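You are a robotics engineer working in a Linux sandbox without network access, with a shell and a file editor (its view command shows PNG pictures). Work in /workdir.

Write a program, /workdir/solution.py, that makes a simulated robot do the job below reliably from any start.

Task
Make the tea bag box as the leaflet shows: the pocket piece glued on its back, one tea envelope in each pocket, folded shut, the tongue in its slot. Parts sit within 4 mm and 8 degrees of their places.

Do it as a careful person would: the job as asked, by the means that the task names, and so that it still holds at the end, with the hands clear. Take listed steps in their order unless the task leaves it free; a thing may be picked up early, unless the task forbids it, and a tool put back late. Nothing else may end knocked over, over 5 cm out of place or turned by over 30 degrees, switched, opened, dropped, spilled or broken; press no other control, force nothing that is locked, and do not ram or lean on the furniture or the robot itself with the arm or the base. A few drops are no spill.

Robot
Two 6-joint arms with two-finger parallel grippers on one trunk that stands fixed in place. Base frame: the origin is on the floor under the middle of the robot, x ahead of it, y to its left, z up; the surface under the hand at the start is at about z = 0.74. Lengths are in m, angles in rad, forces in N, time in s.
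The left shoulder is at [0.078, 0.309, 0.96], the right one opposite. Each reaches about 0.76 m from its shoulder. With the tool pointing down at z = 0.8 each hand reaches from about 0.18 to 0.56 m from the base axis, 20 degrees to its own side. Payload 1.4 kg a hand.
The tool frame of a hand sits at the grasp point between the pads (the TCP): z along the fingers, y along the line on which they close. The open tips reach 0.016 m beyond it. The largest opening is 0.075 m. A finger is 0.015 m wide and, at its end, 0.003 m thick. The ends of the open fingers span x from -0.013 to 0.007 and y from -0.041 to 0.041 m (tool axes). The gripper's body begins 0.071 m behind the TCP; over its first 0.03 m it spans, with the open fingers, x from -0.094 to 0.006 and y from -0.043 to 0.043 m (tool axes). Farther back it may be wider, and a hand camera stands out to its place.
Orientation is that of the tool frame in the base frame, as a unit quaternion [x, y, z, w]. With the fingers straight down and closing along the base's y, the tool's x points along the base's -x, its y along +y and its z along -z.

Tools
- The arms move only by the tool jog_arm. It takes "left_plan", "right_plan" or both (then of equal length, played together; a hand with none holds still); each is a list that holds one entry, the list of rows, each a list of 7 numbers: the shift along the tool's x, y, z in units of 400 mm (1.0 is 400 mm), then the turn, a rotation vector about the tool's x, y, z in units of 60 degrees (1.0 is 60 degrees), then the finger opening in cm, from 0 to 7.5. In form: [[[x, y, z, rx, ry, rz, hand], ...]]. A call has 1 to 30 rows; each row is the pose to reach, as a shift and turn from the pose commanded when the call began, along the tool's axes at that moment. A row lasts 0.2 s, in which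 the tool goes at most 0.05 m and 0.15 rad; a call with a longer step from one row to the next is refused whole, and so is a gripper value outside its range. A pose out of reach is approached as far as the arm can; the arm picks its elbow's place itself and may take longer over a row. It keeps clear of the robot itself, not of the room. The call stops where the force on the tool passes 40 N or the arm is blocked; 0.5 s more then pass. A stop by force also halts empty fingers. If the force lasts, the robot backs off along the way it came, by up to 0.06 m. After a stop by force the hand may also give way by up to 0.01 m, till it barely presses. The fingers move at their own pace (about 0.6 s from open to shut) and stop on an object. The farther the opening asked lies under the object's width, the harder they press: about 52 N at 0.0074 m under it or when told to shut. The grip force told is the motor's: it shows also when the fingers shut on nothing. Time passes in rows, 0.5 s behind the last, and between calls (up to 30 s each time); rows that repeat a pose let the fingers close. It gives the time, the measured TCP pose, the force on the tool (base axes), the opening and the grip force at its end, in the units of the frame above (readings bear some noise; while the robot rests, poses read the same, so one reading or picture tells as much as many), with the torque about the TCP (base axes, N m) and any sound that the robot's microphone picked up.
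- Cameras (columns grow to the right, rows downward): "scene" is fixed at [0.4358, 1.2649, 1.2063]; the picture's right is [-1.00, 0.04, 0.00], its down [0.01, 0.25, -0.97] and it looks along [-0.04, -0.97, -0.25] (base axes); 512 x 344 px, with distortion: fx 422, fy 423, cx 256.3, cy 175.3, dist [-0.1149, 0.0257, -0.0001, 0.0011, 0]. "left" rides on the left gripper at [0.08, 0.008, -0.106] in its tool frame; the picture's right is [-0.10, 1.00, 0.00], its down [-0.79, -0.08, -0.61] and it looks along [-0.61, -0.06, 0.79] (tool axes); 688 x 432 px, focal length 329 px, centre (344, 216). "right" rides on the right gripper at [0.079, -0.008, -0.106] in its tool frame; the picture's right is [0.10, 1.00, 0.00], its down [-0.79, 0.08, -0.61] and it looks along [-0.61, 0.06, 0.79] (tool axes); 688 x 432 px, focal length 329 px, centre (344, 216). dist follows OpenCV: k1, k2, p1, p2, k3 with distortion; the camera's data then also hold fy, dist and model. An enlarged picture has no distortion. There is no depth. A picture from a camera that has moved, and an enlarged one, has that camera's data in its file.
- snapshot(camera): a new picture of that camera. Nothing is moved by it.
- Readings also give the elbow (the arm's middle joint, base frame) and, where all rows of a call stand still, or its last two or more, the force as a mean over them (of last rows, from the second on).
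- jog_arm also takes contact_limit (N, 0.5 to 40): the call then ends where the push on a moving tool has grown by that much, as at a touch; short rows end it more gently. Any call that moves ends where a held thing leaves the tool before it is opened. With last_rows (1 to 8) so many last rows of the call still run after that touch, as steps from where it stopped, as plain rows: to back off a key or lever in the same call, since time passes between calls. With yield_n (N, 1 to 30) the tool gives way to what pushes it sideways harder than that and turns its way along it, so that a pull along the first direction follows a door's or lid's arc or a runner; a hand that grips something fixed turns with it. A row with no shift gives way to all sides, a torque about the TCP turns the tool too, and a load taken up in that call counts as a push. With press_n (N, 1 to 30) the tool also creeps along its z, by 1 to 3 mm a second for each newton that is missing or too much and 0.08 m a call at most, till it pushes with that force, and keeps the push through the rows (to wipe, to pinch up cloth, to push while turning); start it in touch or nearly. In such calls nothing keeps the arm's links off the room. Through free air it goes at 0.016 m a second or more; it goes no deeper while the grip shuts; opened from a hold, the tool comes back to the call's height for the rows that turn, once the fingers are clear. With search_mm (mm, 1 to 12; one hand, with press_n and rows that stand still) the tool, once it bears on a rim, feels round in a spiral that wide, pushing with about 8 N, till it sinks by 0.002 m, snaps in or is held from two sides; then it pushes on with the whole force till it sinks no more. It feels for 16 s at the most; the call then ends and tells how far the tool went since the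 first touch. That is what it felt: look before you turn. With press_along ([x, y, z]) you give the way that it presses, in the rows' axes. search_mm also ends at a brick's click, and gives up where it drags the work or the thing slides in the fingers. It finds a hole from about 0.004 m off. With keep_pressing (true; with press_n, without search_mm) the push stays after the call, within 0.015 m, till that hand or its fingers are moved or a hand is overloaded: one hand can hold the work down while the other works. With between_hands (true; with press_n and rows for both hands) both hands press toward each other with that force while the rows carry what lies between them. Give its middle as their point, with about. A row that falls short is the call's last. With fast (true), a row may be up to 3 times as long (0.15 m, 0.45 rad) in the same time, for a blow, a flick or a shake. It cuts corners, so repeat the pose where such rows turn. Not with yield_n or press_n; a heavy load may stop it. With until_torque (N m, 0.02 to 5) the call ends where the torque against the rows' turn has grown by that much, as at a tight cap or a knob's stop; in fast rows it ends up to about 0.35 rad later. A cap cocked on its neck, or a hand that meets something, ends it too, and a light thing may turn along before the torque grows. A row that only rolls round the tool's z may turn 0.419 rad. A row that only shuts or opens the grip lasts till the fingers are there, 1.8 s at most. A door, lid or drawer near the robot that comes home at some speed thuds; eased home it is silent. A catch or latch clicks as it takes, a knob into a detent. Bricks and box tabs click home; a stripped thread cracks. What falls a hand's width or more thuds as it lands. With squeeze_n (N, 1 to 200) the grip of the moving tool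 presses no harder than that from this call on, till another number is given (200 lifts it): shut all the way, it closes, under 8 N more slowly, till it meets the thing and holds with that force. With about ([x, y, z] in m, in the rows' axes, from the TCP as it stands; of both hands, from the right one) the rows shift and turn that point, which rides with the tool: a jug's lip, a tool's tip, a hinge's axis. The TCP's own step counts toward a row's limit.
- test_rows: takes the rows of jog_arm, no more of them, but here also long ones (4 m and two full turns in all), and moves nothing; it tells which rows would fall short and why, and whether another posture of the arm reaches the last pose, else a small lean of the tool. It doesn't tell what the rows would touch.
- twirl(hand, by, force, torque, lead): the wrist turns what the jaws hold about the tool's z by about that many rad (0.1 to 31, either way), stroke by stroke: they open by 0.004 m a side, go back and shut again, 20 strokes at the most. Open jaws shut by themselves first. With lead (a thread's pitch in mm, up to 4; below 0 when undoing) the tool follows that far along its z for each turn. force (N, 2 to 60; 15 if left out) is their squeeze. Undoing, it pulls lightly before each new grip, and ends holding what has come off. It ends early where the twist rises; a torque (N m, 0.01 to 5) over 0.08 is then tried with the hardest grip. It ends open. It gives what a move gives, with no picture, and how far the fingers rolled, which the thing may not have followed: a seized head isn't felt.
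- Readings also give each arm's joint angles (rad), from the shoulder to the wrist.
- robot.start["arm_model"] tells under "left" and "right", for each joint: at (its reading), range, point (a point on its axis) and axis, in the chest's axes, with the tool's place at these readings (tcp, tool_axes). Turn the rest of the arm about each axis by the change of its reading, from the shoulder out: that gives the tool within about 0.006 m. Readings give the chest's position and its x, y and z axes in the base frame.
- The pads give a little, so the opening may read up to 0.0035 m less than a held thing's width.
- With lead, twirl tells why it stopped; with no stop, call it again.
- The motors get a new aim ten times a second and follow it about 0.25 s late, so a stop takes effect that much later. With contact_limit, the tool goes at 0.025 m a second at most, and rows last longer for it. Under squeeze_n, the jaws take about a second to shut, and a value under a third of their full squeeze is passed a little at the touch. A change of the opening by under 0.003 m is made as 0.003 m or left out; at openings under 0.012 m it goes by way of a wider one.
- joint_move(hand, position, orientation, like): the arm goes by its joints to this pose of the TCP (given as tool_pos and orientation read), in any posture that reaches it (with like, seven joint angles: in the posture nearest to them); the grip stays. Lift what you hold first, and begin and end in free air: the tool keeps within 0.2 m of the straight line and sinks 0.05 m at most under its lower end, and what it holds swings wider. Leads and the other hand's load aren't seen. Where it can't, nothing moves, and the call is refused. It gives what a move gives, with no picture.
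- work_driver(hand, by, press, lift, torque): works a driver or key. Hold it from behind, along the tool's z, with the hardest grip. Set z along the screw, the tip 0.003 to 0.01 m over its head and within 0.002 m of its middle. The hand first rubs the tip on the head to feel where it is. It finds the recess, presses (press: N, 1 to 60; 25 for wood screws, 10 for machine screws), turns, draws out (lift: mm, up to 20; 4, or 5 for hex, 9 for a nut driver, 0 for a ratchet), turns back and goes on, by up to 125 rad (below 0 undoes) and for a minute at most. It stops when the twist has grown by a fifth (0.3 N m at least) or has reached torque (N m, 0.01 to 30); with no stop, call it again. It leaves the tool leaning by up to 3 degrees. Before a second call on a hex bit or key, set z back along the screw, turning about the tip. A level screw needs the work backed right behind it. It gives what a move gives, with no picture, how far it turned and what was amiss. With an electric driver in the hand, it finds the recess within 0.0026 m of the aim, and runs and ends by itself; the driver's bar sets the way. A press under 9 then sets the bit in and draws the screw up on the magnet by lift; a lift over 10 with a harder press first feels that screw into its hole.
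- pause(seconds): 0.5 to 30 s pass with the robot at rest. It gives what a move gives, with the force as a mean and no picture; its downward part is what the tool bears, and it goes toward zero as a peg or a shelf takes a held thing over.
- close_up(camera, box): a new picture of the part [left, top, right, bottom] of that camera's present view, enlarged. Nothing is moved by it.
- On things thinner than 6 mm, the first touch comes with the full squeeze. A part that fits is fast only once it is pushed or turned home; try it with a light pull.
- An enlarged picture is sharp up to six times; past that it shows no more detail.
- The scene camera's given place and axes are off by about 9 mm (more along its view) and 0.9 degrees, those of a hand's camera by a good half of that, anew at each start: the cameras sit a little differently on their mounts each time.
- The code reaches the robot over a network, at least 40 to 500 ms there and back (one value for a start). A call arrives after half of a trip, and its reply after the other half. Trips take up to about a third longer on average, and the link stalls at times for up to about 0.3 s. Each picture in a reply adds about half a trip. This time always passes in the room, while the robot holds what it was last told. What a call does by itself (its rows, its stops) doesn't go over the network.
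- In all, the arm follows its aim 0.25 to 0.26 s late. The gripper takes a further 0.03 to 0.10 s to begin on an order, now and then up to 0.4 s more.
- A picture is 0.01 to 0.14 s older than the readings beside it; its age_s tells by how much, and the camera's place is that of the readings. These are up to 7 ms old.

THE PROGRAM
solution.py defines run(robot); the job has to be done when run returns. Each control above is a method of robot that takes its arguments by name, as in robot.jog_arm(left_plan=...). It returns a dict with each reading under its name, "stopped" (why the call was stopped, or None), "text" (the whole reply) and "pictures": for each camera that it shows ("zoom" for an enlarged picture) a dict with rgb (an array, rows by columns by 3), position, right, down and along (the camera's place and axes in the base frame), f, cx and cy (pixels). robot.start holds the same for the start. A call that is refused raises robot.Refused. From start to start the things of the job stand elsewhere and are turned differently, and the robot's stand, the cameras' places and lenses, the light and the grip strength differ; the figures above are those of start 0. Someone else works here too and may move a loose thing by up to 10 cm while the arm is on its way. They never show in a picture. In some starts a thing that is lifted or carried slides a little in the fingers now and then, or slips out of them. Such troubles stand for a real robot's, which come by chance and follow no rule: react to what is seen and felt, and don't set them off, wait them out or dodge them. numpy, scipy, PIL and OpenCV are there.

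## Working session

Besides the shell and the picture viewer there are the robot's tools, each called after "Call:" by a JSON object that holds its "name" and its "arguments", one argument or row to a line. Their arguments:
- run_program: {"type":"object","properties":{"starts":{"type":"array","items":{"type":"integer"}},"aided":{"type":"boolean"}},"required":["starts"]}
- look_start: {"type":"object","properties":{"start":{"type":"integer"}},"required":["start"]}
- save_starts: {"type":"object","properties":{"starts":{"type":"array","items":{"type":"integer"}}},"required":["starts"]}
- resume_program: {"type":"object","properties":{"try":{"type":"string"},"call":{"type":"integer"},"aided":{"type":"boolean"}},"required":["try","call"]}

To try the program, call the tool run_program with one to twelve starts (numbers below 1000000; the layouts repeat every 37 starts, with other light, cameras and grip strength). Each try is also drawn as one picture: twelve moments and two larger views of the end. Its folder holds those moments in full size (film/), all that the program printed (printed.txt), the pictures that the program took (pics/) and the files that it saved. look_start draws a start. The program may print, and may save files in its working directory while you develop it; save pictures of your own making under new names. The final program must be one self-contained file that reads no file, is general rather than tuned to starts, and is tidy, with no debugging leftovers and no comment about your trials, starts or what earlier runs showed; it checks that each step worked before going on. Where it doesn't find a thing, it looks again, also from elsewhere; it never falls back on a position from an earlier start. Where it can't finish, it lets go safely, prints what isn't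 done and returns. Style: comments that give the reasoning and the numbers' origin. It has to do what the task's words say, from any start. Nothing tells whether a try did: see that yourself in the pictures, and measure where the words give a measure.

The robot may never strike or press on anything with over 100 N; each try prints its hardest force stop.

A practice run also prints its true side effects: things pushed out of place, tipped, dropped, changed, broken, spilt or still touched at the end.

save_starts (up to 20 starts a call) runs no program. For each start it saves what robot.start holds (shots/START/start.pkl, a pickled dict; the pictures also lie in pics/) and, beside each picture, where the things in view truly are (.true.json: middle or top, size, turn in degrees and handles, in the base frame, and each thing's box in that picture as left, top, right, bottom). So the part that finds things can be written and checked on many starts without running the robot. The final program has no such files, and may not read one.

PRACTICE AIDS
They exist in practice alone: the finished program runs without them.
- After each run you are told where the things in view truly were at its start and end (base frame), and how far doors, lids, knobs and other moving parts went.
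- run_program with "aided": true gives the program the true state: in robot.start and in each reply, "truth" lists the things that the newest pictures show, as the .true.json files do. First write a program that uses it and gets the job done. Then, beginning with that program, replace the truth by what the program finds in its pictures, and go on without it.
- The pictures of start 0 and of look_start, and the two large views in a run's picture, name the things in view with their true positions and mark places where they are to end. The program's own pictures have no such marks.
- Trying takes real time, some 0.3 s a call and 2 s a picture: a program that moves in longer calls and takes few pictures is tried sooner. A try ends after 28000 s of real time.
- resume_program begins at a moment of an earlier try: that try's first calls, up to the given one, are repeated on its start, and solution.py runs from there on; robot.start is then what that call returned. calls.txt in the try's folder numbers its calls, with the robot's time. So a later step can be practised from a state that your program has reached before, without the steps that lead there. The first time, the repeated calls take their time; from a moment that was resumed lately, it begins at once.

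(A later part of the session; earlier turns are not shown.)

Call:
{"name": "run_program", "arguments": {
  "starts": [18,14,15,3,4,5,7,8],
  "aided": true
}}

```text
start 18: the program ran to its end; ended at 1114 s after 989 calls; force stops 0; side effects: cozy front is still touched; picture: runs/099_start18/film.png
truly, at the start (base frame, m): tea bag box middle [0.357, 0.061, 0.741], turned 107.0 degrees; pleated pocket piece middle [0.279, 0.31, 0.792], turned -74.0 degrees; tea envelope middle [0.41, -0.249, 0.782], turned -99.0 degrees; tea envelope middle [0.233, -0.22, 0.782], turned -99.0 degrees; tea envelope middle [0.322, -0.235, 0.782], turned -99.0 degrees; sachet board middle [0.322, -0.235, 0.753], turned -99.0 degrees; tea bag box top middle [0.294, 0.042, 0.741], turned to 0.0 degrees (shut 90.0, open 0.0); tea bag box flap middle [0.261, 0.032, 0.741], turned to 0.0 degrees (shut 90.0, open 0.0); tea bag box tongue middle [0.242, 0.026, 0.741], turned to 0.0 degrees (shut 90.0, open 0.0); tea bag box bottom middle [0.419, 0.08, 0.741], turned to 0.0 degrees (shut 90.0, open 0.0); tea bag box front middle [0.48, 0.099, 0.741], turned to 0.0 degrees (shut 90.0, open 0.0); craft glue middle [0.417, 0.349, 0.814], turned -74.0 degrees; glue board middle [0.335, 0.326, 0.765], turned -74.0 degrees; leaflet middle [0.664, -0.002, 0.873], turned -98.0 degrees
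truly, at the end (base frame, m): tea bag box middle [0.352, 0.039, 0.741], turned -12.0 degrees; pleated pocket piece middle [0.353, 0.038, 0.759], turned -12.0 degrees; tea envelope middle [0.349, 0.03, 0.745], turned -12.0 degrees; tea envelope middle [0.349, 0.03, 0.754], turned -12.0 degrees; tea envelope middle [0.351, 0.03, 0.763], turned -12.0 degrees; tea bag box front middle [0.343, -0.005, 0.778], turned to 127.0 degrees (shut 90.0, open 0.0); tea bag box bottom middle [0.339, -0.024, 0.747], turned to 19.9 degrees (shut 90.0, open 0.0); tea bag box top middle [0.366, 0.103, 0.745], turned to 13.6 degrees (shut 90.0, open 0.0); tea bag box flap middle [0.373, 0.136, 0.754], turned to 1.4 degrees (shut 90.0, open 0.0); tea bag box tongue middle [0.376, 0.149, 0.762], turned to 94.1 degrees (shut 90.0, open 0.0); sachet board middle [0.322, -0.235, 0.753], turned -99.0 degrees; glue board middle [0.335, 0.326, 0.765], turned -74.0 degrees; craft glue middle [0.416, 0.348, 0.814], turned -74.0 degrees; leaflet middle [0.664, -0.002, 0.873], turned -98.0 degrees
truly, parts that move: tea bag box top turns from 90 (shut) to 0 (open) degrees: 0 at the start, 0 to 36.4 on the way, 13.6 at the end; tea bag box flap turns from 90 (shut) to 0 (open) degrees: 0 at the start, -0.5 to 5.9 on the way, 1.4 at the end; tea bag box tongue turns from 90 (shut) to 0 (open) degrees: 0 at the start, 0 to 164.2 on the way, 94.1 at the end; tea bag box bottom turns from 90 (shut) to 0 (open) degrees: 0 at the start, 0 to 90.7 on the way, 19.9 at the end; tea bag box front turns from 90 (shut) to 0 (open) degrees: 0 at the start, 0 to 127.2 on the way, 127 at the end
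Trying to fold the box shut: the slot is not to be made out.
Trying to fold the box shut: the slot is not to be made out.

start 14: the program ran to its end; ended at 1266 s after 1066 calls; force stops 0; side effects: none; picture: runs/099_start14/film.png
truly, at the start (base frame, m): tea bag box middle [0.471, 0.041, 0.741], turned -138.0 degrees; pleated pocket piece middle [0.401, 0.325, 0.792], turned -95.0 degrees; tea envelope middle [0.529, -0.182, 0.782], turned -87.0 degrees; tea envelope middle [0.35, -0.191, 0.782], turned -87.0 degrees; tea envelope middle [0.44, -0.186, 0.782], turned -87.0 degrees; tea bag box front middle [0.386, 0.137, 0.741], turned to 0.0 degrees (shut 90.0, open 0.0); tea bag box bottom middle [0.428, 0.089, 0.741], turned to 0.0 degrees (shut 90.0, open 0.0); tea bag box top middle [0.514, -0.009, 0.741], turned to 0.0 degrees (shut 90.0, open 0.0); tea bag box flap middle [0.537, -0.035, 0.741], turned to 0.0 degrees (shut 90.0, open 0.0); glue board middle [0.458, 0.32, 0.765], turned -95.0 degrees; craft glue middle [0.543, 0.312, 0.814], turned -95.0 degrees; tea bag box tongue middle [0.55, -0.049, 0.741], turned to 0.0 degrees (shut 90.0, open 0.0); sachet board middle [0.44, -0.186, 0.753], turned -87.0 degrees
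truly, at the end (base frame, m): tea bag box middle [0.326, 0.081, 0.741], turned -168.0 degrees; pleated pocket piece middle [0.326, 0.08, 0.759], turned -169.0 degrees; tea envelope middle [0.325, 0.09, 0.763], turned -169.0 degrees; glue board middle [0.458, 0.32, 0.765], turned -95.0 degrees; craft glue middle [0.542, 0.312, 0.814], turned -96.0 degrees; tea bag box bottom middle [0.317, 0.125, 0.76], turned to 91.0 degrees (shut 90.0, open 0.0); sachet board middle [0.44, -0.186, 0.753], turned -87.0 degrees; tea bag box front middle [0.326, 0.081, 0.778], turned to 89.8 degrees (shut 90.0, open 0.0); tea bag box tongue middle [0.329, 0.065, 0.775], turned to 87.7 degrees (shut 90.0, open 0.0); tea bag box flap middle [0.332, 0.05, 0.78], turned to 92.5 degrees (shut 90.0, open 0.0); tea bag box top middle [0.335, 0.035, 0.761], turned to 89.8 degrees (shut 90.0, open 0.0)
truly, parts that move: tea bag box front turns from 90 (shut) to 0 (open) degrees: 0 at the start, 0 to 89.9 on the way, 89.8 at the end; tea bag box bottom turns from 90 (shut) to 0 (open) degrees: 0 at the start, 0 to 91.1 on the way, 91 at the end; tea bag box top turns from 90 (shut) to 0 (open) degrees: 0 at the start, 0 to 91.9 on the way, 89.8 at the end; tea bag box flap turns from 90 (shut) to 0 (open) degrees: 0 at the start, -0.7 to 92.5 on the way, 92.5 at the end; tea bag box tongue turns from 90 (shut) to 0 (open) degrees: 0 at the start, 0 to 166.3 on the way, 87.7 at the end
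The box is made.

start 15: the program ran to its end; ended at 1016 s after 893 calls; force stops 0; side effects: none; picture: runs/099_start15/film.png
truly, at the start (base frame, m): tea bag box middle [0.495, 0.071, 0.741], turned -112.0 degrees; pleated pocket piece middle [0.389, 0.332, 0.792], turned -89.0 degrees; tea envelope middle [0.566, -0.199, 0.782], turned -92.0 degrees; tea envelope middle [0.386, -0.191, 0.782], turned -92.0 degrees; tea envelope middle [0.476, -0.195, 0.782], turned -92.0 degrees; craft glue middle [0.532, 0.333, 0.814], turned -89.0 degrees; glue board middle [0.447, 0.332, 0.765], turned -89.0 degrees; tea bag box front middle [0.376, 0.119, 0.741], turned to 0.0 degrees (shut 90.0, open 0.0); sachet board middle [0.476, -0.195, 0.753], turned -92.0 degrees
truly, at the end (base frame, m): tea bag box middle [0.29, -0.394, 0.741], turned 89.0 degrees; pleated pocket piece middle [0.29, -0.394, 0.759], turned 89.0 degrees; tea envelope middle [0.268, -0.395, 0.754], turned 88.0 degrees; tea envelope middle [0.265, -0.394, 0.761], turned 89.0 degrees; tea bag box flap middle [0.191, -0.392, 0.753], turned to 1.3 degrees (shut 90.0, open 0.0); tea bag box top middle [0.225, -0.393, 0.745], turned to 12.9 degrees (shut 90.0, open 0.0); tea bag box bottom middle [0.356, -0.395, 0.741], turned to -0.0 degrees (shut 90.0, open 0.0); tea bag box front middle [0.419, -0.396, 0.741], turned to -0.0 degrees (shut 90.0, open 0.0); glue board middle [0.447, 0.332, 0.765], turned -89.0 degrees; craft glue middle [0.532, 0.333, 0.814], turned -89.0 degrees; sachet board middle [0.476, -0.195, 0.753], turned -92.0 degrees
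truly, parts that move: tea bag box front turns from 90 (shut) to 0 (open) degrees: 0 at the start, 0 to 0 on the way, -0 at the end; tea bag box bottom turns from 90 (shut) to 0 (open) degrees: 0 at the start, 0 to 0.1 on the way, -0 at the end; tea bag box top turns from 90 (shut) to 0 (open) degrees: 0 at the start, 0 to 31.3 on the way, 12.9 at the end; tea bag box flap turns from 90 (shut) to 0 (open) degrees: 0 at the start, 0 to 1.5 on the way, 1.3 at the end; tea bag box tongue turns from 90 (shut) to 0 (open) degrees: 0 at the start, 0 to 0 on the way, 0 at the end
Trying to put the purple envelope in: the purple envelope has not gone into its pocket.
Trying to put the purple envelope in: the box is not to be seen.
Trying to put the purple envelope in: the box is not to be seen.
Trying to put the purple envelope in: the box is not to be seen.
Trying to put the purple envelope in: the box is not to be seen.
Not done: put the purple envelope in; slide the envelopes home; fold the box shut.

start 3: the program ran to its end; ended at 1504 s after 1085 calls; force stops 0; side effects: none; picture: runs/099_start3/film.png
truly, at the start (base frame, m): tea bag box middle [0.497, 0.048, 0.741], turned -164.0 degrees; pleated pocket piece middle [0.431, 0.317, 0.792], turned -71.0 degrees; tea envelope middle [0.573, -0.21, 0.782], turned -97.0 degrees; tea envelope middle [0.395, -0.188, 0.782], turned -97.0 degrees; tea envelope middle [0.484, -0.199, 0.782], turned -97.0 degrees; sachet board middle [0.484, -0.199, 0.753], turned -97.0 degrees; tea bag box front middle [0.462, 0.172, 0.741], turned to 0.0 degrees (shut 90.0, open 0.0); tea bag box bottom middle [0.479, 0.111, 0.741], turned to 0.0 degrees (shut 90.0, open 0.0); tea bag box tongue middle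 [0.53, -0.068, 0.741], turned to 0.0 degrees (shut 90.0, open 0.0); tea bag box flap middle [0.524, -0.049, 0.741], turned to 0.0 degrees (shut 90.0, open 0.0); tea bag box top middle [0.515, -0.015, 0.741], turned to 0.0 degrees (shut 90.0, open 0.0); glue board middle [0.486, 0.335, 0.765], turned -71.0 degrees; craft glue middle [0.566, 0.362, 0.814], turned -71.0 degrees
truly, at the end (base frame, m): tea bag box middle [0.418, 0.059, 0.741], turned 6.0 degrees; pleated pocket piece middle [0.417, 0.06, 0.759], turned 6.0 degrees; tea envelope middle [0.417, 0.051, 0.763], turned 6.0 degrees; glue board middle [0.486, 0.335, 0.765], turned -72.0 degrees; craft glue middle [0.567, 0.363, 0.814], turned -72.0 degrees; sachet board middle [0.484, -0.199, 0.753], turned -97.0 degrees; tea bag box top middle [0.413, 0.105, 0.761], turned to 88.9 degrees (shut 90.0, open 0.0); tea bag box flap middle [0.415, 0.091, 0.78], turned to 92.5 degrees (shut 90.0, open 0.0); tea bag box tongue middle [0.416, 0.076, 0.776], turned to 90.9 degrees (shut 90.0, open 0.0); tea bag box front middle [0.418, 0.059, 0.778], turned to 88.2 degrees (shut 90.0, open 0.0)
truly, parts that move: tea bag box front turns from 90 (shut) to 0 (open) degrees: 0 at the start, -0.2 to 88.2 on the way, 88.2 at the end; tea bag box bottom turns from 90 (shut) to 0 (open) degrees: 0 at the start, 0 to 92.6 on the way, 92.6 at the end; tea bag box tongue turns from 90 (shut) to 0 (open) degrees: 0 at the start, 0 to 170.5 on the way, 90.9 at the end; tea bag box flap turns from 90 (shut) to 0 (open) degrees: 0 at the start, -0.7 to 92.5 on the way, 92.5 at the end; tea bag box top turns from 90 (shut) to 0 (open) degrees: 0 at the start, 0 to 90.3 on the way, 88.9 at the end
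The box is made.

start 4: the program ran to its end; ended at 1255 s after 1158 calls; force stops 0; side effects: none; picture: runs/099_start4/film.png
truly, at the start (base frame, m): tea bag box middle [0.431, 0.126, 0.741], turned 125.0 degrees; pleated pocket piece middle [0.358, 0.385, 0.792], turned -100.0 degrees; tea envelope middle [0.519, -0.115, 0.782], turned -88.0 degrees; tea envelope middle [0.339, -0.121, 0.782], turned -88.0 degrees; tea envelope middle [0.429, -0.118, 0.782], turned -88.0 degrees; tea bag box top middle [0.377, 0.088, 0.741], turned to 0.0 degrees (shut 90.0, open 0.0); tea bag box flap middle [0.349, 0.068, 0.741], turned to 0.0 degrees (shut 90.0, open 0.0); tea bag box tongue middle [0.333, 0.057, 0.741], turned to 0.0 degrees (shut 90.0, open 0.0); tea bag box bottom middle [0.485, 0.163, 0.741], turned to 0.0 degrees (shut 90.0, open 0.0); craft glue middle [0.499, 0.361, 0.814], turned -100.0 degrees; tea bag box front middle [0.537, 0.199, 0.741], turned to 0.0 degrees (shut 90.0, open 0.0); glue board middle [0.415, 0.375, 0.765], turned -100.0 degrees; sachet board middle [0.429, -0.118, 0.753], turned -88.0 degrees
truly, at the end (base frame, m): tea bag box middle [0.338, 0.131, 0.741], turned 7.0 degrees; pleated pocket piece middle [0.339, 0.132, 0.759], turned 7.0 degrees; tea envelope middle [0.337, 0.122, 0.763], turned 7.0 degrees; craft glue middle [0.498, 0.361, 0.814], turned -100.0 degrees; glue board middle [0.415, 0.376, 0.765], turned -100.0 degrees; tea bag box flap middle [0.334, 0.161, 0.78], turned to 90.8 degrees (shut 90.0, open 0.0); tea bag box top middle [0.332, 0.176, 0.761], turned to 91.5 degrees (shut 90.0, open 0.0); tea bag box tongue middle [0.336, 0.146, 0.775], turned to 92.0 degrees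 (shut 90.0, open 0.0); tea bag box front middle [0.338, 0.13, 0.778], turned to 89.8 degrees (shut 90.0, open 0.0); tea bag box bottom middle [0.343, 0.086, 0.76], turned to 90.9 degrees (shut 90.0, open 0.0); sachet board middle [0.429, -0.118, 0.753], turned -88.0 degrees
truly, parts that move: tea bag box top turns from 90 (shut) to 0 (open) degrees: 0 at the start, 0 to 92 on the way, 91.5 at the end; tea bag box flap turns from 90 (shut) to 0 (open) degrees: 0 at the start, -0.9 to 90.8 on the way, 90.8 at the end; tea bag box tongue turns from 90 (shut) to 0 (open) degrees: 0 at the start, 0 to 168.4 on the way, 92 at the end; tea bag box bottom turns from 90 (shut) to 0 (open) degrees: 0 at the start, 0 to 91.1 on the way, 90.9 at the end; tea bag box front turns from 90 (shut) to 0 (open) degrees: 0 at the start, 0 to 90.4 on the way, 89.8 at the end
Trying to put the purple envelope in: the purple envelope has not gone into its pocket.
The box is made.

start 5: the program ran to its end; ended at 1104 s after 834 calls; force stops 0; side effects: none; picture: runs/099_start5/film.png
truly, at the start (base frame, m): tea bag box middle [0.425, 0.023, 0.741], turned -64.0 degrees; pleated pocket piece middle [0.398, 0.274, 0.792], turned -96.0 degrees; tea envelope middle [0.514, -0.203, 0.782], turned -80.0 degrees; tea envelope middle [0.337, -0.236, 0.782], turned -80.0 degrees; tea envelope middle [0.426, -0.22, 0.782], turned -80.0 degrees; tea bag box front middle [0.31, -0.033, 0.741], turned to 0.0 degrees (shut 90.0, open 0.0); tea bag box bottom middle [0.367, -0.005, 0.741], turned to 0.0 degrees (shut 90.0, open 0.0); sachet board middle [0.426, -0.22, 0.753], turned -80.0 degrees; tea bag box top middle [0.485, 0.052, 0.741], turned to 0.0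 degrees (shut 90.0, open 0.0); tea bag box flap middle [0.516, 0.067, 0.741], turned to 0.0 degrees (shut 90.0, open 0.0); tea bag box tongue middle [0.533, 0.076, 0.741], turned to 0.0 degrees (shut 90.0, open 0.0); glue board middle [0.455, 0.268, 0.765], turned -96.0 degrees; craft glue middle [0.54, 0.259, 0.814], turned -96.0 degrees; leaflet middle [0.702, -0.046, 0.873], turned -91.0 degrees
truly, at the end (base frame, m): tea bag box middle [0.308, -0.394, 0.741], turned 90.0 degrees; pleated pocket piece middle [0.308, -0.394, 0.759], turned 90.0 degrees; tea envelope middle [0.28, -0.395, 0.746], turned 88.0 degrees; tea envelope middle [0.284, -0.393, 0.761], turned 90.0 degrees; tea bag box flap middle [0.209, -0.394, 0.753], turned to 1.3 degrees (shut 90.0, open 0.0); tea bag box tongue middle [0.19, -0.394, 0.758], turned to 0.2 degrees (shut 90.0, open 0.0); tea bag box top middle [0.243, -0.394, 0.745], turned to 12.7 degrees (shut 90.0, open 0.0); tea bag box bottom middle [0.373, -0.394, 0.741], turned to 0.4 degrees (shut 90.0, open 0.0); tea bag box front middle [0.437, -0.393, 0.741], turned to 0.0 degrees (shut 90.0, open 0.0); glue board middle [0.455, 0.268, 0.765], turned -96.0 degrees; sachet board middle [0.426, -0.22, 0.753], turned -80.0 degrees; craft glue middle [0.539, 0.259, 0.814], turned -96.0 degrees
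truly, parts that move: tea bag box front turns from 90 (shut) to 0 (open) degrees: 0 at the start, -0.2 to 0 on the way, 0 at the end; tea bag box bottom turns from 90 (shut) to 0 (open) degrees: 0 at the start, -1.2 to 0.4 on the way, 0.4 at the end; tea bag box top turns from 90 (shut) to 0 (open) degrees: 0 at the start, 0 to 30.2 on the way, 12.7 at the end; tea bag box flap turns from 90 (shut) to 0 (open) degrees: 0 at the start, 0 to 1.5 on the way, 1.3 at the end; tea bag box tongue turns from 90 (shut) to 0 (open) degrees: 0 at the start, 0 to 0.2 on the way, 0.2 at the end
Trying to put the purple envelope in: the purple envelope has not gone into its pocket.
Trying to put the purple envelope in: the box is not to be seen.
Trying to put the purple envelope in: the box is not to be seen.
Trying to put the purple envelope in: the box is not to be seen.
Trying to put the purple envelope in: the box is not to be seen.
Not done: put the purple envelope in; slide the envelopes home; fold the box shut.

start 7: the program ran to its end; ended at 1217 s after 984 calls; force stops 0; side effects: none; picture: runs/099_start7/film.png
truly, at the start (base frame, m): tea bag box middle [0.365, -0.049, 0.741], turned -110.0 degrees; pleated pocket piece middle [0.269, 0.248, 0.792], turned -85.0 degrees; tea envelope middle [0.422, -0.286, 0.782], turned -89.0 degrees; tea envelope middle [0.332, -0.288, 0.782], turned -89.0 degrees; tea bag box front middle [0.244, -0.004, 0.741], turned to 0.0 degrees (shut 90.0, open 0.0); tea bag box bottom middle [0.304, -0.026, 0.741], turned to 0.0 degrees (shut 90.0, open 0.0); sachet board middle [0.332, -0.288, 0.753], turned -89.0 degrees; tea bag box top middle [0.427, -0.071, 0.741], turned to 0.0 degrees (shut 90.0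, open 0.0); craft glue middle [0.411, 0.26, 0.814], turned -85.0 degrees; tea bag box flap middle [0.459, -0.083, 0.741], turned to 0.0 degrees (shut 90.0, open 0.0); glue board middle [0.327, 0.253, 0.765], turned -85.0 degrees; tea bag box tongue middle [0.477, -0.09, 0.741], turned to 0.0 degrees (shut 90.0, open 0.0); leaflet middle [0.701, -0.085, 0.873], turned -96.0 degrees
truly, at the end (base frame, m): tea bag box middle [0.338, -0.053, 0.741], turned 10.0 degrees; pleated pocket piece middle [0.337, -0.053, 0.759], turned 11.0 degrees; tea envelope middle [0.34, -0.061, 0.763], turned 11.0 degrees; craft glue middle [0.411, 0.261, 0.814], turned -85.0 degrees; sachet board middle [0.332, -0.288, 0.753], turned -89.0 degrees; glue board middle [0.327, 0.253, 0.765], turned -85.0 degrees; tea towel middle [0.526, 0.517, 0.761], its own corners [[0.407, 0.588, 0.747], [0.407, 0.432, 0.759], [0.643, 0.446, 0.747], [0.643, 0.587, 0.747]], 32% lying open; linen tray middle [0.525, 0.515, 0.76], turned -90.0 degrees; tea bag box bottom middle [0.346, -0.098, 0.76], turned to 90.9 degrees (shut 90.0, open 0.0); tea bag box front middle [0.338, -0.054, 0.778], turned to 89.8 degrees (shut 90.0, open 0.0); tea bag box tongue middle [0.335, -0.037, 0.775], turned to 93.2 degrees (shut 90.0, open 0.0); tea bag box flap middle [0.332, -0.023, 0.78], turned to 91.4 degrees (shut 90.0, open 0.0); tea bag box top middle [0.329, -0.008, 0.761], turned to 90.9 degrees (shut 90.0, open 0.0)
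truly, parts that move: tea bag box front turns from 90 (shut) to 0 (open) degrees: 0 at the start, 0 to 91 on the way, 89.8 at the end; tea bag box bottom turns from 90 (shut) to 0 (open) degrees: 0 at the start, 0 to 91 on the way, 90.9 at the end; tea bag box top turns from 90 (shut) to 0 (open) degrees: 0 at the start, 0 to 92 on the way, 90.9 at the end; tea bag box flap turns from 90 (shut) to 0 (open) degrees: 0 at the start, -1 to 91.4 on the way, 91.4 at the end; tea bag box tongue turns from 90 (shut) to 0 (open) degrees: 0 at the start, 0 to 170.2 on the way, 93.2 at the end
The box is made.

start 8: the program ran to its end; ended at 1342 s after 1070 calls; force stops 0; side effects: none; picture: runs/099_start8/film.png
truly, at the start (base frame, m): tea bag box middle [0.347, -0.015, 0.741], turned 42.0 degrees; pleated pocket piece middle [0.293, 0.246, 0.792], turned -81.0 degrees; tea envelope middle [0.466, -0.256, 0.782], turned -88.0 degrees; tea envelope middle [0.286, -0.262, 0.782], turned -88.0 degrees; tea envelope middle [0.376, -0.259, 0.782], turned -88.0 degrees; tea bag box top middle [0.303, 0.034, 0.741], turned to 0.0 degrees (shut 90.0, open 0.0); tea bag box flap middle [0.28, 0.06, 0.741], turned to 0.0 degrees (shut 90.0, open 0.0); tea bag box tongue middle [0.267, 0.074, 0.741], turned to 0.0 degrees (shut 90.0, open 0.0); sachet board middle [0.376, -0.259, 0.753], turned -88.0 degrees; craft glue middle [0.434, 0.268, 0.814], turned -81.0 degrees; tea bag box bottom middle [0.391, -0.064, 0.741], turned to 0.0 degrees (shut 90.0, open 0.0); glue board middle [0.35, 0.255, 0.765], turned -81.0 degrees; tea bag box front middle [0.433, -0.111, 0.741], turned to 0.0 degrees (shut 90.0, open 0.0); leaflet middle [0.723,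 -0.143, 0.873], turned -71.0 degrees
truly, at the end (base frame, m): tea bag box middle [0.351, 0.003, 0.741], turned -168.0 degrees; pleated pocket piece middle [0.35, 0.003, 0.759], turned -168.0 degrees; tea envelope middle [0.35, 0.012, 0.754], turned -167.0 degrees; tea envelope middle [0.348, 0.012, 0.763], turned -168.0 degrees; craft glue middle [0.434, 0.268, 0.814], turned -81.0 degrees; glue board middle [0.35, 0.255, 0.765], turned -81.0 degrees; sachet board middle [0.376, -0.259, 0.753], turned -88.0 degrees; tea towel middle [0.576, 0.517, 0.761], its own corners [[0.457, 0.588, 0.747], [0.457, 0.432, 0.759], [0.693, 0.446, 0.747], [0.693, 0.587, 0.747]], 32% lying open; linen tray middle [0.575, 0.515, 0.76], turned -90.0 degrees; tea bag box bottom middle [0.341, 0.047, 0.76], turned to 91.3 degrees (shut 90.0, open 0.0); tea bag box top middle [0.361, -0.042, 0.761], turned to 91.5 degrees (shut 90.0, open 0.0); tea bag box flap middle [0.357, -0.027, 0.781], turned to 86.5 degrees (shut 90.0, open 0.0); tea bag box tongue middle [0.354, -0.012, 0.777], turned to 98.8 degrees (shut 90.0, open 0.0); tea bag box front middle [0.351, 0.003, 0.778], turned to 89.5 degrees (shut 90.0, open 0.0)
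truly, parts that move: tea bag box top turns from 90 (shut) to 0 (open) degrees: 0 at the start, 0 to 91.6 on the way, 91.5 at the end; tea bag box flap turns from 90 (shut) to 0 (open) degrees: 0 at the start, -0.9 to 87.5 on the way, 86.5 at the end; tea bag box tongue turns from 90 (shut) to 0 (open) degrees: 0 at the start, 0 to 168.8 on the way, 98.8 at the end; tea bag box bottom turns from 90 (shut) to 0 (open) degrees: 0 at the start, -0.1 to 91.4 on the way, 91.3 at the end; tea bag box front turns from 90 (shut) to 0 (open) degrees: 0 at the start, 0 to 89.5 on the way, 89.5 at the end
The box is made.
```

```bash
cd /workdir; awk '/checkpoint s6/{f=1} f' runs/099_start15/out.txt | cut -c1-330 | head -50; echo ======; awk '/checkpoint s6/{f=1} f' runs/099_start5/out.txt | cut -c1-330 | head -40; echo =====; awk '/checkpoint s6/{f=1} /checkpoint s7/{f=0} f' runs/099_start4/out.txt | cut -c1-330 | head -60
```

```text
#657 t746 == checkpoint s6
#658 t746   ease take the purple 3.57
#661 t751   sight purple 0.8525 ([ 494.5 -186.3  778.4] mm, [-126.1    2.4  126. ] deg) [ 1.41 -1.84 0.92]
#666 t755   sight purple 0.8284 ([ 493.7 -186.6  778.2] mm, [-125.6    3.1  126. ] deg) [-0.74 -0.34 -0.21]
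#672 t762   shut on purple 0.0558 7.6 [ 0.1 0.5 -0.5]
#673 t764   ease lay the purple down 1.3667
#673 t764   lay ([458.5   1.5 742.5] mm, [  0.    0.  120.9] deg) 25
#677 t771   held purple 1.0 ([13.1  0.5 24.7] mm, [162.7   0.1  75.4] deg) [ 0.5 0.55 -0.44] [-0.52 0.1 -0.15]
#682 t778   sight purple 1.0 ([458.5  -0.5 740.5] mm, [  0.    0.  120.9] deg) [ 0.01 -1.97 -1.99]
#682 t778   ease take the purple 1.5709
#686 t786   sight purple 1.0 ([455.1   3.7 740.5] mm, [ -0.8   0.4 121.3] deg) [-3.35 4.19 0.02]
#697 t796   sight purple 0.991 ([456.3   2.6 741.2] mm, [ -0.3  -0.1 121. ] deg) [ 1.13 -1.13 0.7 ]
#705 t802   sight purple 0.9911 ([456.8   1.5 740.6] mm, [ -0.3   0.1 121. ] deg) [ 0.51 -1.08 -0.66]
#714 t809   sight purple 1.0 ([456.2   1.9 740.5] mm, [ -0.5   0.1 121. ] deg) [-0.53 0.44 -0.03]
#723 t817   sight purple 1.0 ([455.8   3.  740.6] mm, [ -0.4   0.1 121.2] deg) [-0.41 1.06 0.07]
#737 t829   table at 737.631 [-0.1 -0.4 5.6]
#740 t832   shut on purple 0.0554 8.9 [-3.2 -1.8 0.1]
#743 t835   held purple 0.8469 ([-17.2   0.2  29.8] mm, [   0.1 -144.6    0.3] deg) [ 1.17 0.25 -1.52] [-0.18 -0.66 0.02]
#752 t844   unmoved 0 0.8576
#752 t844   sight box 0.9012 ([353.7  81.4 741.4] mm, [ 0.1 -0.2 83.5] deg) [0.02 0.26 1.14]
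#752 t844   hover 0.018 0.9128 [ 0.34 0.85 -0.67]
#756 t847   unmoved 0 0.8487
#756 t847   sight box 0.817 ([353.6  81.5 740.6] mm, [ 0.  -0.3 83.5] deg) [-0.04 0.11 -0.79]
#756 t847   hover 0.0 0.1742 [-0.16 0.05 1.29]
#756 t847 box=[343.  71. 741.]/173.0/0 envelope=[340.  39. 747.]/172.0/3 envelope=[341.  48. 754.]/172.0/1 envelope=[338.  33. 777.]/173.0/9
#769 t859   sight box 0.8357 ([353.3  86.6 740.9] mm, [-0.2 -0.2 83.1] deg) [-0.02 0. -0.01]
#769 t859   depth 3.7318 box=[342.  77. 741.]/172.0/0 envelope=[339.  44. 747.]/172.0/3 envelope=[341.  53. 754.]/172.0/1 envelope=[339.  53. 767.]/173.0/3
#769 t859   roof purple 0.0
#774 t864   sight box 0.8552 ([353.6  93.2 744.4] mm, [-1.1  0.6 83.5] deg) [-0.05 0.02 -0. ]
#774 t864   depth 3.7533 box=[344.  82. 745.]/173.0/1 envelope=[341.  49. 752.]/172.0/5 envelope=[343.  59. 758.]/172.0/1 envelope=[341.  59. 771.]/173.0/2
#774 t864   roof purple 0.0
#779 t869   sight box 0.8398 ([354.   98.  745.1] mm, [-1.2  0.7 83.3] deg) [0.01 0.08 0.03]
#779 t869   depth 3.7747 box=[345.  87. 745.]/172.0/1 envelope=[342.  54. 752.]/172.0/5 envelope=[343.  64. 759.]/172.0/1 envelope=[342.  64. 772.]/172.0/4
#779 t869   roof purple 0.0
#785 t876 TROUBLE put the purple envelope in the purple envelope has not gone into its pocket box=[340.  72. 750.]/172.0/3 piece=[340.  73. 769.]/172.0/3 envelope=[337.  40. 758.]/172.0/6 envelope=[338.  50. 765.]/172.0/2 envelope=[337.  51. 780.]/172.0/9 top=13.2 flap=1.4 tongue=0.0 bottom=0.0 front=-0.0 glue=[532. 333. 814.]/-
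#797 t892   spot left box 0.0 None
#800 t895   spot left box 0.0 None
#803 t898   spot left box 0.0 None
#807 t904   spot left box 0.0 None
#810 t907   spot left box 0.0 None
#810 t907 TROUBLE put the purple envelope in the box is not to be seen box=[ 288. -394.  922.]/89.0/3 piece=[ 289. -394.  940.]/89.0/3 envelope=[ 256. -395.  929.]/89.0/6 envelope=[ 266. -395.  936.]/89.0/2 envelope=[ 267. -394.  958.]/89.0/23 top=13.2 flap=1.4 tongue=0.0 bottom=-0.0 front=-0.0 glue=[532. 333. 814.]/-89.0/0 ['  
#820 t919   spot left box 0.0 None
#824 t923   spot left box 0.0 None
#828 t927   spot left box 0.0 None
#832 t933   spot left box 0.0 None
#836 t938   spot left box 0.0 None
#836 t938 TROUBLE put the purple envelope in the box is not to be seen box=[ 286. -394.  922.]/89.0/6 piece=[ 288. -394.  940.]/89.0/6 envelope=[ 255. -395.  931.]/89.0/9 envelope=[ 265. -395.  937.]/89.0/5 envelope=[ 267. -394.  958.]/89.0/23 top=13.2 flap=1.4 tongue=0.0 bottom=-0.0 front=-0.0 glue=[532. 333. 814.]/-89.0/0 ['  
#845 t949   spot left box 0.0 None
#848 t951   spot left box 0.0 None
#852 t956   spot left box 0.0 None
======
#635 t833 == checkpoint s6
#636 t834   ease take the purple 3.6305
#639 t838   sight purple 0.8487 ([ 426.9 -217.9  778.8] mm, [ 121.7   11.4 -121.8] deg) [-0.02 -1.06 -0.7 ]
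#648 t847   sight purple 0.8636 ([ 426.9 -218.3  779. ] mm, [ 122.1   10.5 -122.2] deg) [-0.02 -0.46 0.18]
#654 t856   shut on purple 0.0556 9.6 [ 0.2 -0.2 0.5]
#655 t857   ease lay the purple down 1.1429
#655 t857   lay ([420.    5.4 742.5] mm, [  0.    0.  108.1] deg) 10
#658 t864   held purple 0.9933 ([14.2  0.5 24.5] mm, [163.2   0.1  75.3] deg) [ 1.14 0.48 -0.56] [-0.17 0.23 -0.18]
#663 t872   sight purple 1.0 ([420.6   2.5 740.7] mm, [ -0.    0.  107.9] deg) [ 0.61 -2.86 -1.82]
#663 t872   ease take the purple 1.4347
#666 t880   sight purple 1.0 ([419.    6.3 741.4] mm, [ -0.6   0.4 108.4] deg) [-1.59 3.76 0.76]
#672 t886   sight purple 1.0 ([418.8   5.  740.5] mm, [ -0.4   0.3 108.1] deg) [-0.16 -1.21 -0.89]
#686 t900   table at 737.9713 [-0.8 -1.1 5.1]
#689 t905   shut on purple 0.0555 6.9 [-0.2 0.1 0. ]
#692 t908   held purple 0.8298 ([-16.2  -0.1  28.5] mm, [   0.3 -144.3    0.2] deg) [ 1.7 -0.12 -3.34] [-0.02 -0.52 0.22]
#701 t918   unmoved 0 0.7939
#701 t918   sight box 0.875 ([320.1  39.5 742.1] mm, [ 0.2 -0.1 73. ] deg) [ 1.47 -0.87 1.01]
#701 t918   hover 0.018 1.0296 [-0.78 0.67 -1.17]
#705 t922   unmoved 0 0.7326
#705 t922   sight box 0.9032 ([319.7  39.8 741.7] mm, [ 0.1 -0.2 73.1] deg) [-0.4 0.34 -0.43]
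#705 t922   hover 0.0 0.3989 [ 0.4 -0.01 0.3 ]
#705 t922 box=[318.  36. 741.]/163.0/0 envelope=[310.   8. 747.]/161.0/3 envelope=[311.  14. 754.]/163.0/1 envelope=[308.   0. 775.]/163.0/9
#718 t936   sight box 0.8921 ([320.5  42.4 741.9] mm, [ 0.2 -0.  72.4] deg) [-0.01 -0.04 -0.01]
#718 t936   depth 5.4193 box=[319.  39. 741.]/163.0/0 envelope=[311.  11. 747.]/160.0/3 envelope=[311.  17. 754.]/162.0/1 envelope=[312.  19. 767.]/163.0/2
#718 t936   roof purple 0.0
#721 t939   sight box 0.8708 ([321.4  44.3 742.6] mm, [-0.3  0.1 72.7] deg) [ 0.01 -0. -0.01]
#721 t939   depth 5.8145 box=[320.  40. 742.]/163.0/0 envelope=[312.  12. 748.]/161.0/3 envelope=[313.  18. 755.]/163.0/1 envelope=[314.  21. 768.]/162.0/2
#721 t939   roof purple 0.0
#725 t944   sight box 0.8642 ([323.4  47.8 744.3] mm, [-0.6  0.5 72.4] deg) [ 0.02 0.05 -0.01]
#725 t944   depth 5.8146 box=[323.  43. 744.]/162.0/1 envelope=[315.  15. 750.]/160.0/4 envelope=[316.  21. 757.]/162.0/0 envelope=[316.  24. 770.]/162.0/2
#725 t944   roof purple 0.0
#731 t952 TROUBLE put the purple envelope in the purple envelope has not gone into its pocket box=[318.  27. 749.]/163.0/2 piece=[318.  27. 768.]/162.0/2 envelope=[310.  -1. 756.]/161.0/4 envelope=[310.   5. 763.]/163.0/1 envelope=[310.   8. 777.]/162.0/8 top=12.9 flap=1.4 tongue=0.2 bottom=-1.2 front=-0.2 glue=[539. 259. 814.]/
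#742 t968   spot left box 0.0 None
#746 t972   spot left box 0.1681 ([652.4 570.9 743.9] mm, [  0.1  -0.9 -27.9] deg)
#749 t976   spot left box 0.1681 ([652.4 570.9 743.9] mm, [  0.1  -0.9 -27.9] deg)
#752 t982   spot left box 0.1681 ([652.4 570.9 743.9] mm, [  0.1  -0.9 -27.9] deg)
#755 t986   spot left box 0.1681 ([652.4 570.9 743.9] mm, [  0.1  -0.9 -27.9] deg)
#755 t986 TROUBLE put the purple envelope in the box is not to be seen box=[ 299. -393.  924.]/90.0/9 piece=[ 302. -394.  942.]/90.0/9 envelope=[ 271. -394.  934.]/88.0/12 envelope=[ 278. -392.  940.]/90.0/8 envelope=[ 283. -392.  958.]/90.0/23 top=12.9 flap=1.4 tongue=0.2 bottom=-1.2 front=-0.2 glue=[539. 259. 814.]/-96.0/0 [' 
#765 t1000   spot left box 0.0 None
#768 t1003   spot left box 0.1452 ([652.4 569.2 741.8] mm, [  0.   -0.2 -30.6] deg)
=====
#631 t712 == checkpoint s6
#632 t713   ease take the purple 3.5117
#635 t717   sight purple 0.9667 ([ 426.2 -119.9  781.2] mm, [ 126.6    1.8 -126.6] deg) [ 1.22 -2.23 3.1 ]
#644 t724   sight purple 0.9403 ([ 425.8 -119.7  780.6] mm, [ 126.6    1.6 -126.7] deg) [-0.41 0.23 -0.58]
#650 t732   shut on purple 0.0557 7.0 [-1.1 0.1 2.4]
#651 t733   ease lay the purple down 1.2265
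#651 t733   lay ([429.3 103.1 742.5] mm, [  0.    0.  120.4] deg) 10
#654 t739   held purple 1.0 ([12.9  0.3 25.9] mm, [-163.4    0.3  -75.3] deg) [0.62 0.28 0.13] [-0.14 0.4 -0.14]
#659 t745   sight purple 1.0 ([428.4 100.8 740.3] mm, [ -0.    0.  120.3] deg) [-0.9 -2.24 -2.2 ]
#659 t745   ease take the purple 1.9192
#663 t754   sight purple 1.0 ([425.5 105.2 741.1] mm, [ -0.7   0.4 120.6] deg) [-2.9 4.34 0.76]
#673 t762   sight purple 1.0 ([425.5 104.  741. ] mm, [ -0.4   0.2 120.6] deg) [ 0.02 -1.17 -0.04]
#682 t769   sight purple 1.0 ([427.2 102.6 741.1] mm, [ -0.3   0.1 120.4] deg) [ 1.71 -1.37 0.07]
#688 t774   sight purple 1.0 ([427.5 101.9 740.7] mm, [ -0.4   0.2 120.4] deg) [ 0.27 -0.68 -0.34]
#704 t787   table at 737.5443 [ 1.2 -1.1 7.2]
#707 t791   shut on purple 0.0554 9.6 [-2.6 -0.4 1.2]
#711 t794   held purple 0.82 ([-17.7   0.4  32.1] mm, [  -0.3 -144.2    0.1] deg) [-0.7 0.38 -0.63] [-0.3 -0.52 -0.02]
#720 t803   unmoved 0 0.8261
#720 t803   sight box 0.8934 ([333.6 136.3 741.6] mm, [ 0.2 -0.3 67.3] deg) [0.63 0.29 0.07]
#720 t803   hover 0.018 1.4401 [-0.31 -1.41 -1.56]
#730 t812   unmoved 0 0.8237
#730 t812   sight box 0.9141 ([332.9 136.2 741.6] mm, [ 0.2 -0.2 67.3] deg) [-0.67 -0.03 -0.02]
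#730 t812   hover 0.018 0.7585 [ 0.05 -0.75 -0.91]
#739 t819   unmoved 0 0.7901
#739 t819   sight box 0.8591 ([332.3 136.2 741.4] mm, [-0.  -0.3 67.6] deg) [-0.66 -0.08 -0.27]
#739 t819   hover 0.0 0.6233 [0.14 0.6 0.42]
#739 t819 box=[340. 136. 741.]/157.0/0 envelope=[330. 110. 746.]/157.0/2 envelope=[331. 113. 753.]/157.0/2 envelope=[324. 100. 775.]/157.0/9
#753 t831   sight box 0.7932 ([333.7 138.1 742. ] mm, [ 0.3 -0.5 67.2] deg) [ 0.02 -0.01 -0.02]
#753 t831   depth 5.8617 box=[340. 138. 741.]/157.0/0 envelope=[330. 111. 746.]/156.0/2 envelope=[331. 115. 753.]/157.0/2 envelope=[330. 118. 766.]/157.0/1
#753 t831   roof purple 0.0
#757 t835   sight box 0.8194 ([341.8 150.1 742.7] mm, [ 1.7 -1.9 59.1] deg) [ 0.07 -0.1 0.01]
#757 t835   depth -4.9271 box=[348. 151. 741.]/149.0/0 envelope=[341. 145. 745.]/151.0/0 envelope=[335. 134. 752.]/150.0/6 envelope=[332. 120. 770.]/157.0/1
#757 t835   roof purple 0.5
#764 t841   sight box 0.7252 ([341.1 151.1 741.8] mm, [ 0.9 -1.7 60. ] deg) [-0.24 -0.29 -0.1 ]
#764 t841   depth 6.5578 box=[349. 152. 741.]/150.0/0 envelope=[343. 145. 745.]/152.0/0 envelope=[337. 134. 752.]/150.0/6 envelope=[338. 131. 770.]/149.0/3
#764 t841   roof purple 1.0
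#768 t846 TROUBLE put the purple envelope in the purple envelope has not gone into its pocket box=[350. 153. 741.]/150.0/0 piece=[349. 153. 759.]/149.0/0 envelope=[343. 146. 745.]/152.0/0 envelope=[337. 135. 752.]/150.0/6 envelope=[326. 115. 776.]/150.0/1 top=9.3 flap=1.1 tongue=0.0 bottom=2.3 front=2.1 glue=[498. 361. 814.]/-10
#780 t862   spot left box 0.9913 ([343.3 154.1 743.4] mm, [ 1.1 -1.6 59.8] deg)
#781 t865   ease lay the purple down 1.1509
#781 t865   lay ([397.   56.1 742.5] mm, [  0.    0.  119.8] deg) 5
#784 t871   unmoved -4 0.3566
#784 t871   held purple 0.8515 ([-20.    0.2  30.3] mm, [  -0.  -149.9    0.2] deg) [-2.36 -0.21 -1.78] [-0. -5.66 0.25]
#789 t878   sight purple 1.0 ([397.   55.9 740.6] mm, [ -0.5   0.3 119.9] deg) [-0.03 -0.15 -1.89]
#789 t878   ease take the purple 1.1184
#792 t880   sight purple 1.0 ([395.4  57.4 740.6] mm, [ -0.6   0.3 119.9] deg) [-1.58 1.5 -0.03]
#798 t885   sight purple 1.0 ([395.7  56.  741. ] mm, [ -0.4   0.2 119.8] deg) [ 0.32 -1.39 0.4 ]
#812 t896   table at 737.7982 [-1.5 -1. 5.9]
#815 t900   shut on purple 0.0554 5.9 [-2.5 -1.2 0.6]
#819 t904   held purple 0.8673 ([-17.4  -0.1  29.8] mm, [   0.1 -144.5    0.3] deg) [ 1.49 -0.1 -1.94] [ 0.12 -0.41 -0.03]
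#828 t913   unmoved 0 0.8519
#828 t913   sight box 0.7266 ([343.2 152.2 743.1] mm, [ 1.1 -2.  59.9] deg) [-0.12 -1.85 -0.34]
#828 t913   hover 0.018 3.452 [1.25 3.22 1.56]
#836 t919   unmoved 0 0.849
#836 t919   sight box 0.8263 ([343.8 151.5 742.8] mm, [ 1.2 -2.  59.7] deg) [ 0.67 -0.75 -0.3 ]
#836 t919   hover 0.018 0.4526 [-0.44 -0.1 0.43]
#844 t926   unmoved 0 0.8402
#844 t926   sight box 0.8371 ([343.4 151.8 742.9] mm, [ 1.2 -2.1 59.8] deg) [-0.38 0.3 0.09]
#844 t926   hover 0.0 0.5421 [ 0.32 0.44 -0.13]
#844 t926 box=[350. 153. 741.]/150.0/0 envelope=[343. 146. 745.]/152.0/0 envelope=[337. 135. 752.]/150.0/6 envelope=[328. 117. 774.]/149.0/7
#858 t938   sight box 0.808 ([342.8 152.4 742.6] mm, [ 0.6 -1.7 60.2] deg) [-0.36 -0.24 -0.09]
```

```bash
cd /workdir && awk '/checkpoint s7/{f=1} f' runs/099_start18/out.txt | cut -c1-300 | head -70
```

```text
#671 t763 == checkpoint s7
#671 t763   places 1.3247
#671 t763   places 1.0
#671 t763   box [('left', 5)] ([292.9 -26.5 741.5] mm, [ 0.   0.  90.1] deg)
#672 t777   ease take the box 4.0396
#676 t783   sight box 0.96 ([360.4  51.9 743.2] mm, [-0.8 -0.6 76.7] deg) [0.21 0.8 1.29]
#685 t790   sight box 1.0 ([359.3  51.1 743.1] mm, [-1.5 -1.1 76.5] deg) [-1.12 -0.82 -0.05]
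#691 t794   sight box 0.9912 ([358.9  50.5 742.9] mm, [-1.5 -1.  76.3] deg) [-0.39 -0.59 -0.21]
#697 t800   shut on box 0.0676 9.9 [ 0.4 -0.6 1.3]
#701 t805   held box 0.912 ([-16.    0.1  21.2] mm, [178.6  -0.5  20.4] deg) [1.6 0.08 3.59] [-0.09 2.16 -0.31]
#704 t811   tipped box=[297.  -1. 780.]/180.0/57 envelope=[299.   7. 775.]/180.0/57 envelope=[299.  15. 780.]/180.0/57 envelope=[297.  22. 785.]/180.0/57 bottom=56.8 top=12.4 front=0.4 flap=1.3 tongue=0.3 [ 0.6 -0.9 -0.4]
#710 t821   sight box 1.0 ([293.  -28.4 744.3] mm, [-0.6 -0.5 90. ] deg) [ 0.07 -1.92 2.83]
#710 t821   places 1.5
#710 t821   box [('left', 5)] ([349.7  28.3 741.5] mm, [  -0.    -0.  -103.4] deg)
#711 t833   ease take the box 1.8353
#714 t835   sight box 0.9961 ([293.1 -28.1 742.9] mm, [-1.  -0.9 90. ] deg) [ 0.09 0.25 -1.47]
#720 t840   sight box 1.0 ([293.2 -27.6 742.4] mm, [-1.5 -1.2 90. ] deg) [ 0.17 0.51 -0.49]
#726 t846   shut on box 0.0676 9.9 [-0.2 0.7 1.8]
#732 t859   held box 0.9658 ([-17.   -0.4  20.8] mm, [178.8   0.6  20.3] deg) [ 0.3 -0.4 2.37] [-0.15 2.08 0.53]
#741 t868   sight box 0.985 ([350.   28.9 743.3] mm, [  -0.5    0.6 -102.4] deg) [0.34 0.64 1.78]
#746 t879   sight box 0.9504 ([348.4  28.5 741.7] mm, [  -0.3   -0.  -102.7] deg) [-1.58 -0.39 -1.61]
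#746 t879   creases 0.9683 ([348.4  28.6 742.5] mm, [  -0.5    0.  -102.7] deg) [23.5 1.08 10.68 4.09 -0.56] box=[353.  33. 741.]/-12.0/0 top=11.9 flap=1.2 tongue=0.3 bottom=25.3 front=0.4
#746 t879   tail green [1. 1. 0. 0. 0. 0. 0.] box=[353.  33. 741.]/-12.0/0 envelope=[350.  24. 745.]/-12.0/0 envelope=[350.  24. 754.]/-12.0/0 envelope=[352.  24. 763.]/-12.0/0
#746 t879   tail yellow [0.86 1. 0.48 0. 0. 0. 0. ] box=[353.  33. 741.]/-12.0/0 envelope=[350.  24. 745.]/-12.0/0 envelope=[350.  24. 754.]/-12.0/0 envelope=[352.  24. 763.]/-12.0/0
#746 t879   tail purple [1. 1. 0.38 0. 0. 0. 0. ] box=[353.  33. 741.]/-12.0/0 envelope=[350.  24. 745.]/-12.0/0 envelope=[350.  24. 754.]/-12.0/0 envelope=[352.  24. 763.]/-12.0/0
#746 t879 DONE slide the envelopes home box=[353.  33. 741.]/-12.0/0 piece=[354.  33. 759.]/-12.0/0 envelope=[350.  24. 745.]/-12.0/0 envelope=[350.  24. 754.]/-12.0/0 envelope=[352.  24. 763.]/-12.0/0 glue=[416. 348. 814.]/-74.0/0
#746 t879 == checkpoint s8
#750 t882   sight box 0.9755 ([348.6  29.  742.9] mm, [  -0.3    0.  -102.8] deg) [0.23 0.4 0.4 ]
#750 t882   creases 0.9759 ([348.6  29.  743. ] mm, [  -0.4    0.  -102.7] deg) [23. 1.58 10.71 4.11 -0.53] box=[353.  33. 741.]/-12.0/0 top=11.9 flap=1.2 tongue=0.3 bottom=25.3 front=0.4
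#763 t895   holding left [ 1.28 -1.69 -2.34] [1. 1.8 6.2]
#765 t896   creases 0.962 ([346.5  27.1 741.2] mm, [  -0.1    0.1 -102.8] deg) [23.78 1.77 11. 3.8 -0.76] box=[353.  32. 741.]/-12.0/0 top=11.9 flap=1.2 tongue=0.3 bottom=25.3 front=0.4
#807 t935   holding right [-0.69 -0.98 2.21] [-1.2 -7.5 8.9]
#812 t941   creases 0.8419 ([348.1  29.2 744.3] mm, [  -0.6    0.2 -102.6] deg) [83.27 88.89 9.73 4.12 -0.95] box=[353.  33. 741.]/-12.0/0 front=109.2 bottom=58.7 flap=1.1 tongue=0.3 top=11.9
#812 t941 == checkpoint front
#817 t946   wing [11. 2. 6.] 0.785 [11. 2. 8.] 0.7882 [ 11. 3. 102.] 0.4395 box=[353.  34. 741.]/-12.0/0 front=109.2 bottom=58.8 tongue=0.3 flap=1.1 top=11.9
#826 t955   creases 0.7032 ([347.6  30.2 741.1] mm, [   0.8    0.8 -102.5] deg) [81.55 87.2 11.29 1.89 6.8 ] box=[353.  34. 741.]/-12.0/0 front=109.1 tongue=0.3 bottom=58.8 flap=1.1 top=11.9
#881 t1002   wing [4. 1. 6.] 0.2941 [ 4. -0. 95.] 0.9333 [ 4. -1. 95.] 0.9333 box=[353.  35. 741.]/-12.0/0 front=108.9 bottom=59.3 tongue=94.3 flap=-0.5 top=5.2
#904 t1024   wing [12. 2. 3.] 0.3318 [12. -1. 96.] 0.9664 [12. -1. 96.] 0.973 box=[353.  35. 741.]/-12.0/0 front=108.9 bottom=59.5 tongue=94.1 flap=1.4 top=13.6
#904 t1024 == checkpoint bent
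#909 t1028   slot [0. 0.2] [6.51 2.96 0.22] 0.0923
#909 t1028 TROUBLE fold the box shut the slot is not to be made out box=[353.  35. 741.]/-12.0/0 piece=[354.  34. 759.]/-12.0/0 envelope=[350.  26. 745.]/-12.0/0 envelope=[349.  26. 754.]/-12.0/0 envelope=[351.  26. 763.]/-12.0/0 front=108.9 bottom=59.5 top=13.6 flap=1.4 tongue=94.1 glue=[416. 348. 
#920 t1046   spot left box 0.9573 ([350.2  32.5 743.7] mm, [  -0.8   -1.3 -103.2] deg)
#926 t1055   sight box 0.8116 ([349.3  29.5 738. ] mm, [   1.2    0.3 -102.5] deg) [-0.88 -2.96 -5.74]
#926 t1055   creases 0.9641 ([348.9  30.5 741.3] mm, [   0.7    0.6 -102.2] deg) [46.47 62.84 11.4 4.04 94.33] box=[353.  35. 741.]/-12.0/0 tongue=94.1 flap=1.4 top=13.6 front=63.2 bottom=45.9
#943 t1070   holding left [ 0.18 -0.74 -1.07] [1. 1.2 5.5]
#945 t1072   creases 0.9782 ([346.6  29.3 741.4] mm, [   0.3    0.8 -102.4] deg) [45.66 62.9 11.91 4.26 94.33] box=[353.  35. 741.]/-12.0/0 top=13.6 flap=1.4 tongue=94.1 bottom=45.9 front=63.2
#976 t1101   holding right [-1.52 -1.98 6.29] [ 0.2 -8.4 10.9]
#979 t1104   creases 0.8423 ([348.7  34.5 741.8] mm, [   0.3    0.7 -102.4] deg) [93.28 96.09 12.17 3.3 94.07] box=[352.  38. 741.]/-12.0/0 front=127.0 bottom=20.0 tongue=94.1 flap=1.4 top=13.6
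#979 t1104 == checkpoint front
#983 t1108   wing [12. 3. 5.] 0.3204 [11. 6. 95.] 0.9592 [11. 7. 97.] 0.9595 box=[352.  38. 741.]/-12.0/0 front=127.0 bottom=20.0 tongue=94.1 flap=1.4 top=13.6
#983 t1108 == checkpoint bent
#989 t1114   slot [0.16 0.12] [-0.77 10.76 0.13] 0.7243
#989 t1114 TROUBLE fold the box shut the slot is not to be made out box=[352.  39. 741.]/-12.0/0 piece=[353.  38. 759.]/-12.0/0 envelope=[349.  30. 745.]/-12.0/0 envelope=[349.  30. 754.]/-12.0/0 envelope=[351.  30. 763.]/-12.0/0 front=127.0 bottom=19.9 top=13.6 flap=1.4 tongue=94.1 glue=[416. 348. 
#989 t1114 end cpu 85.6174
```

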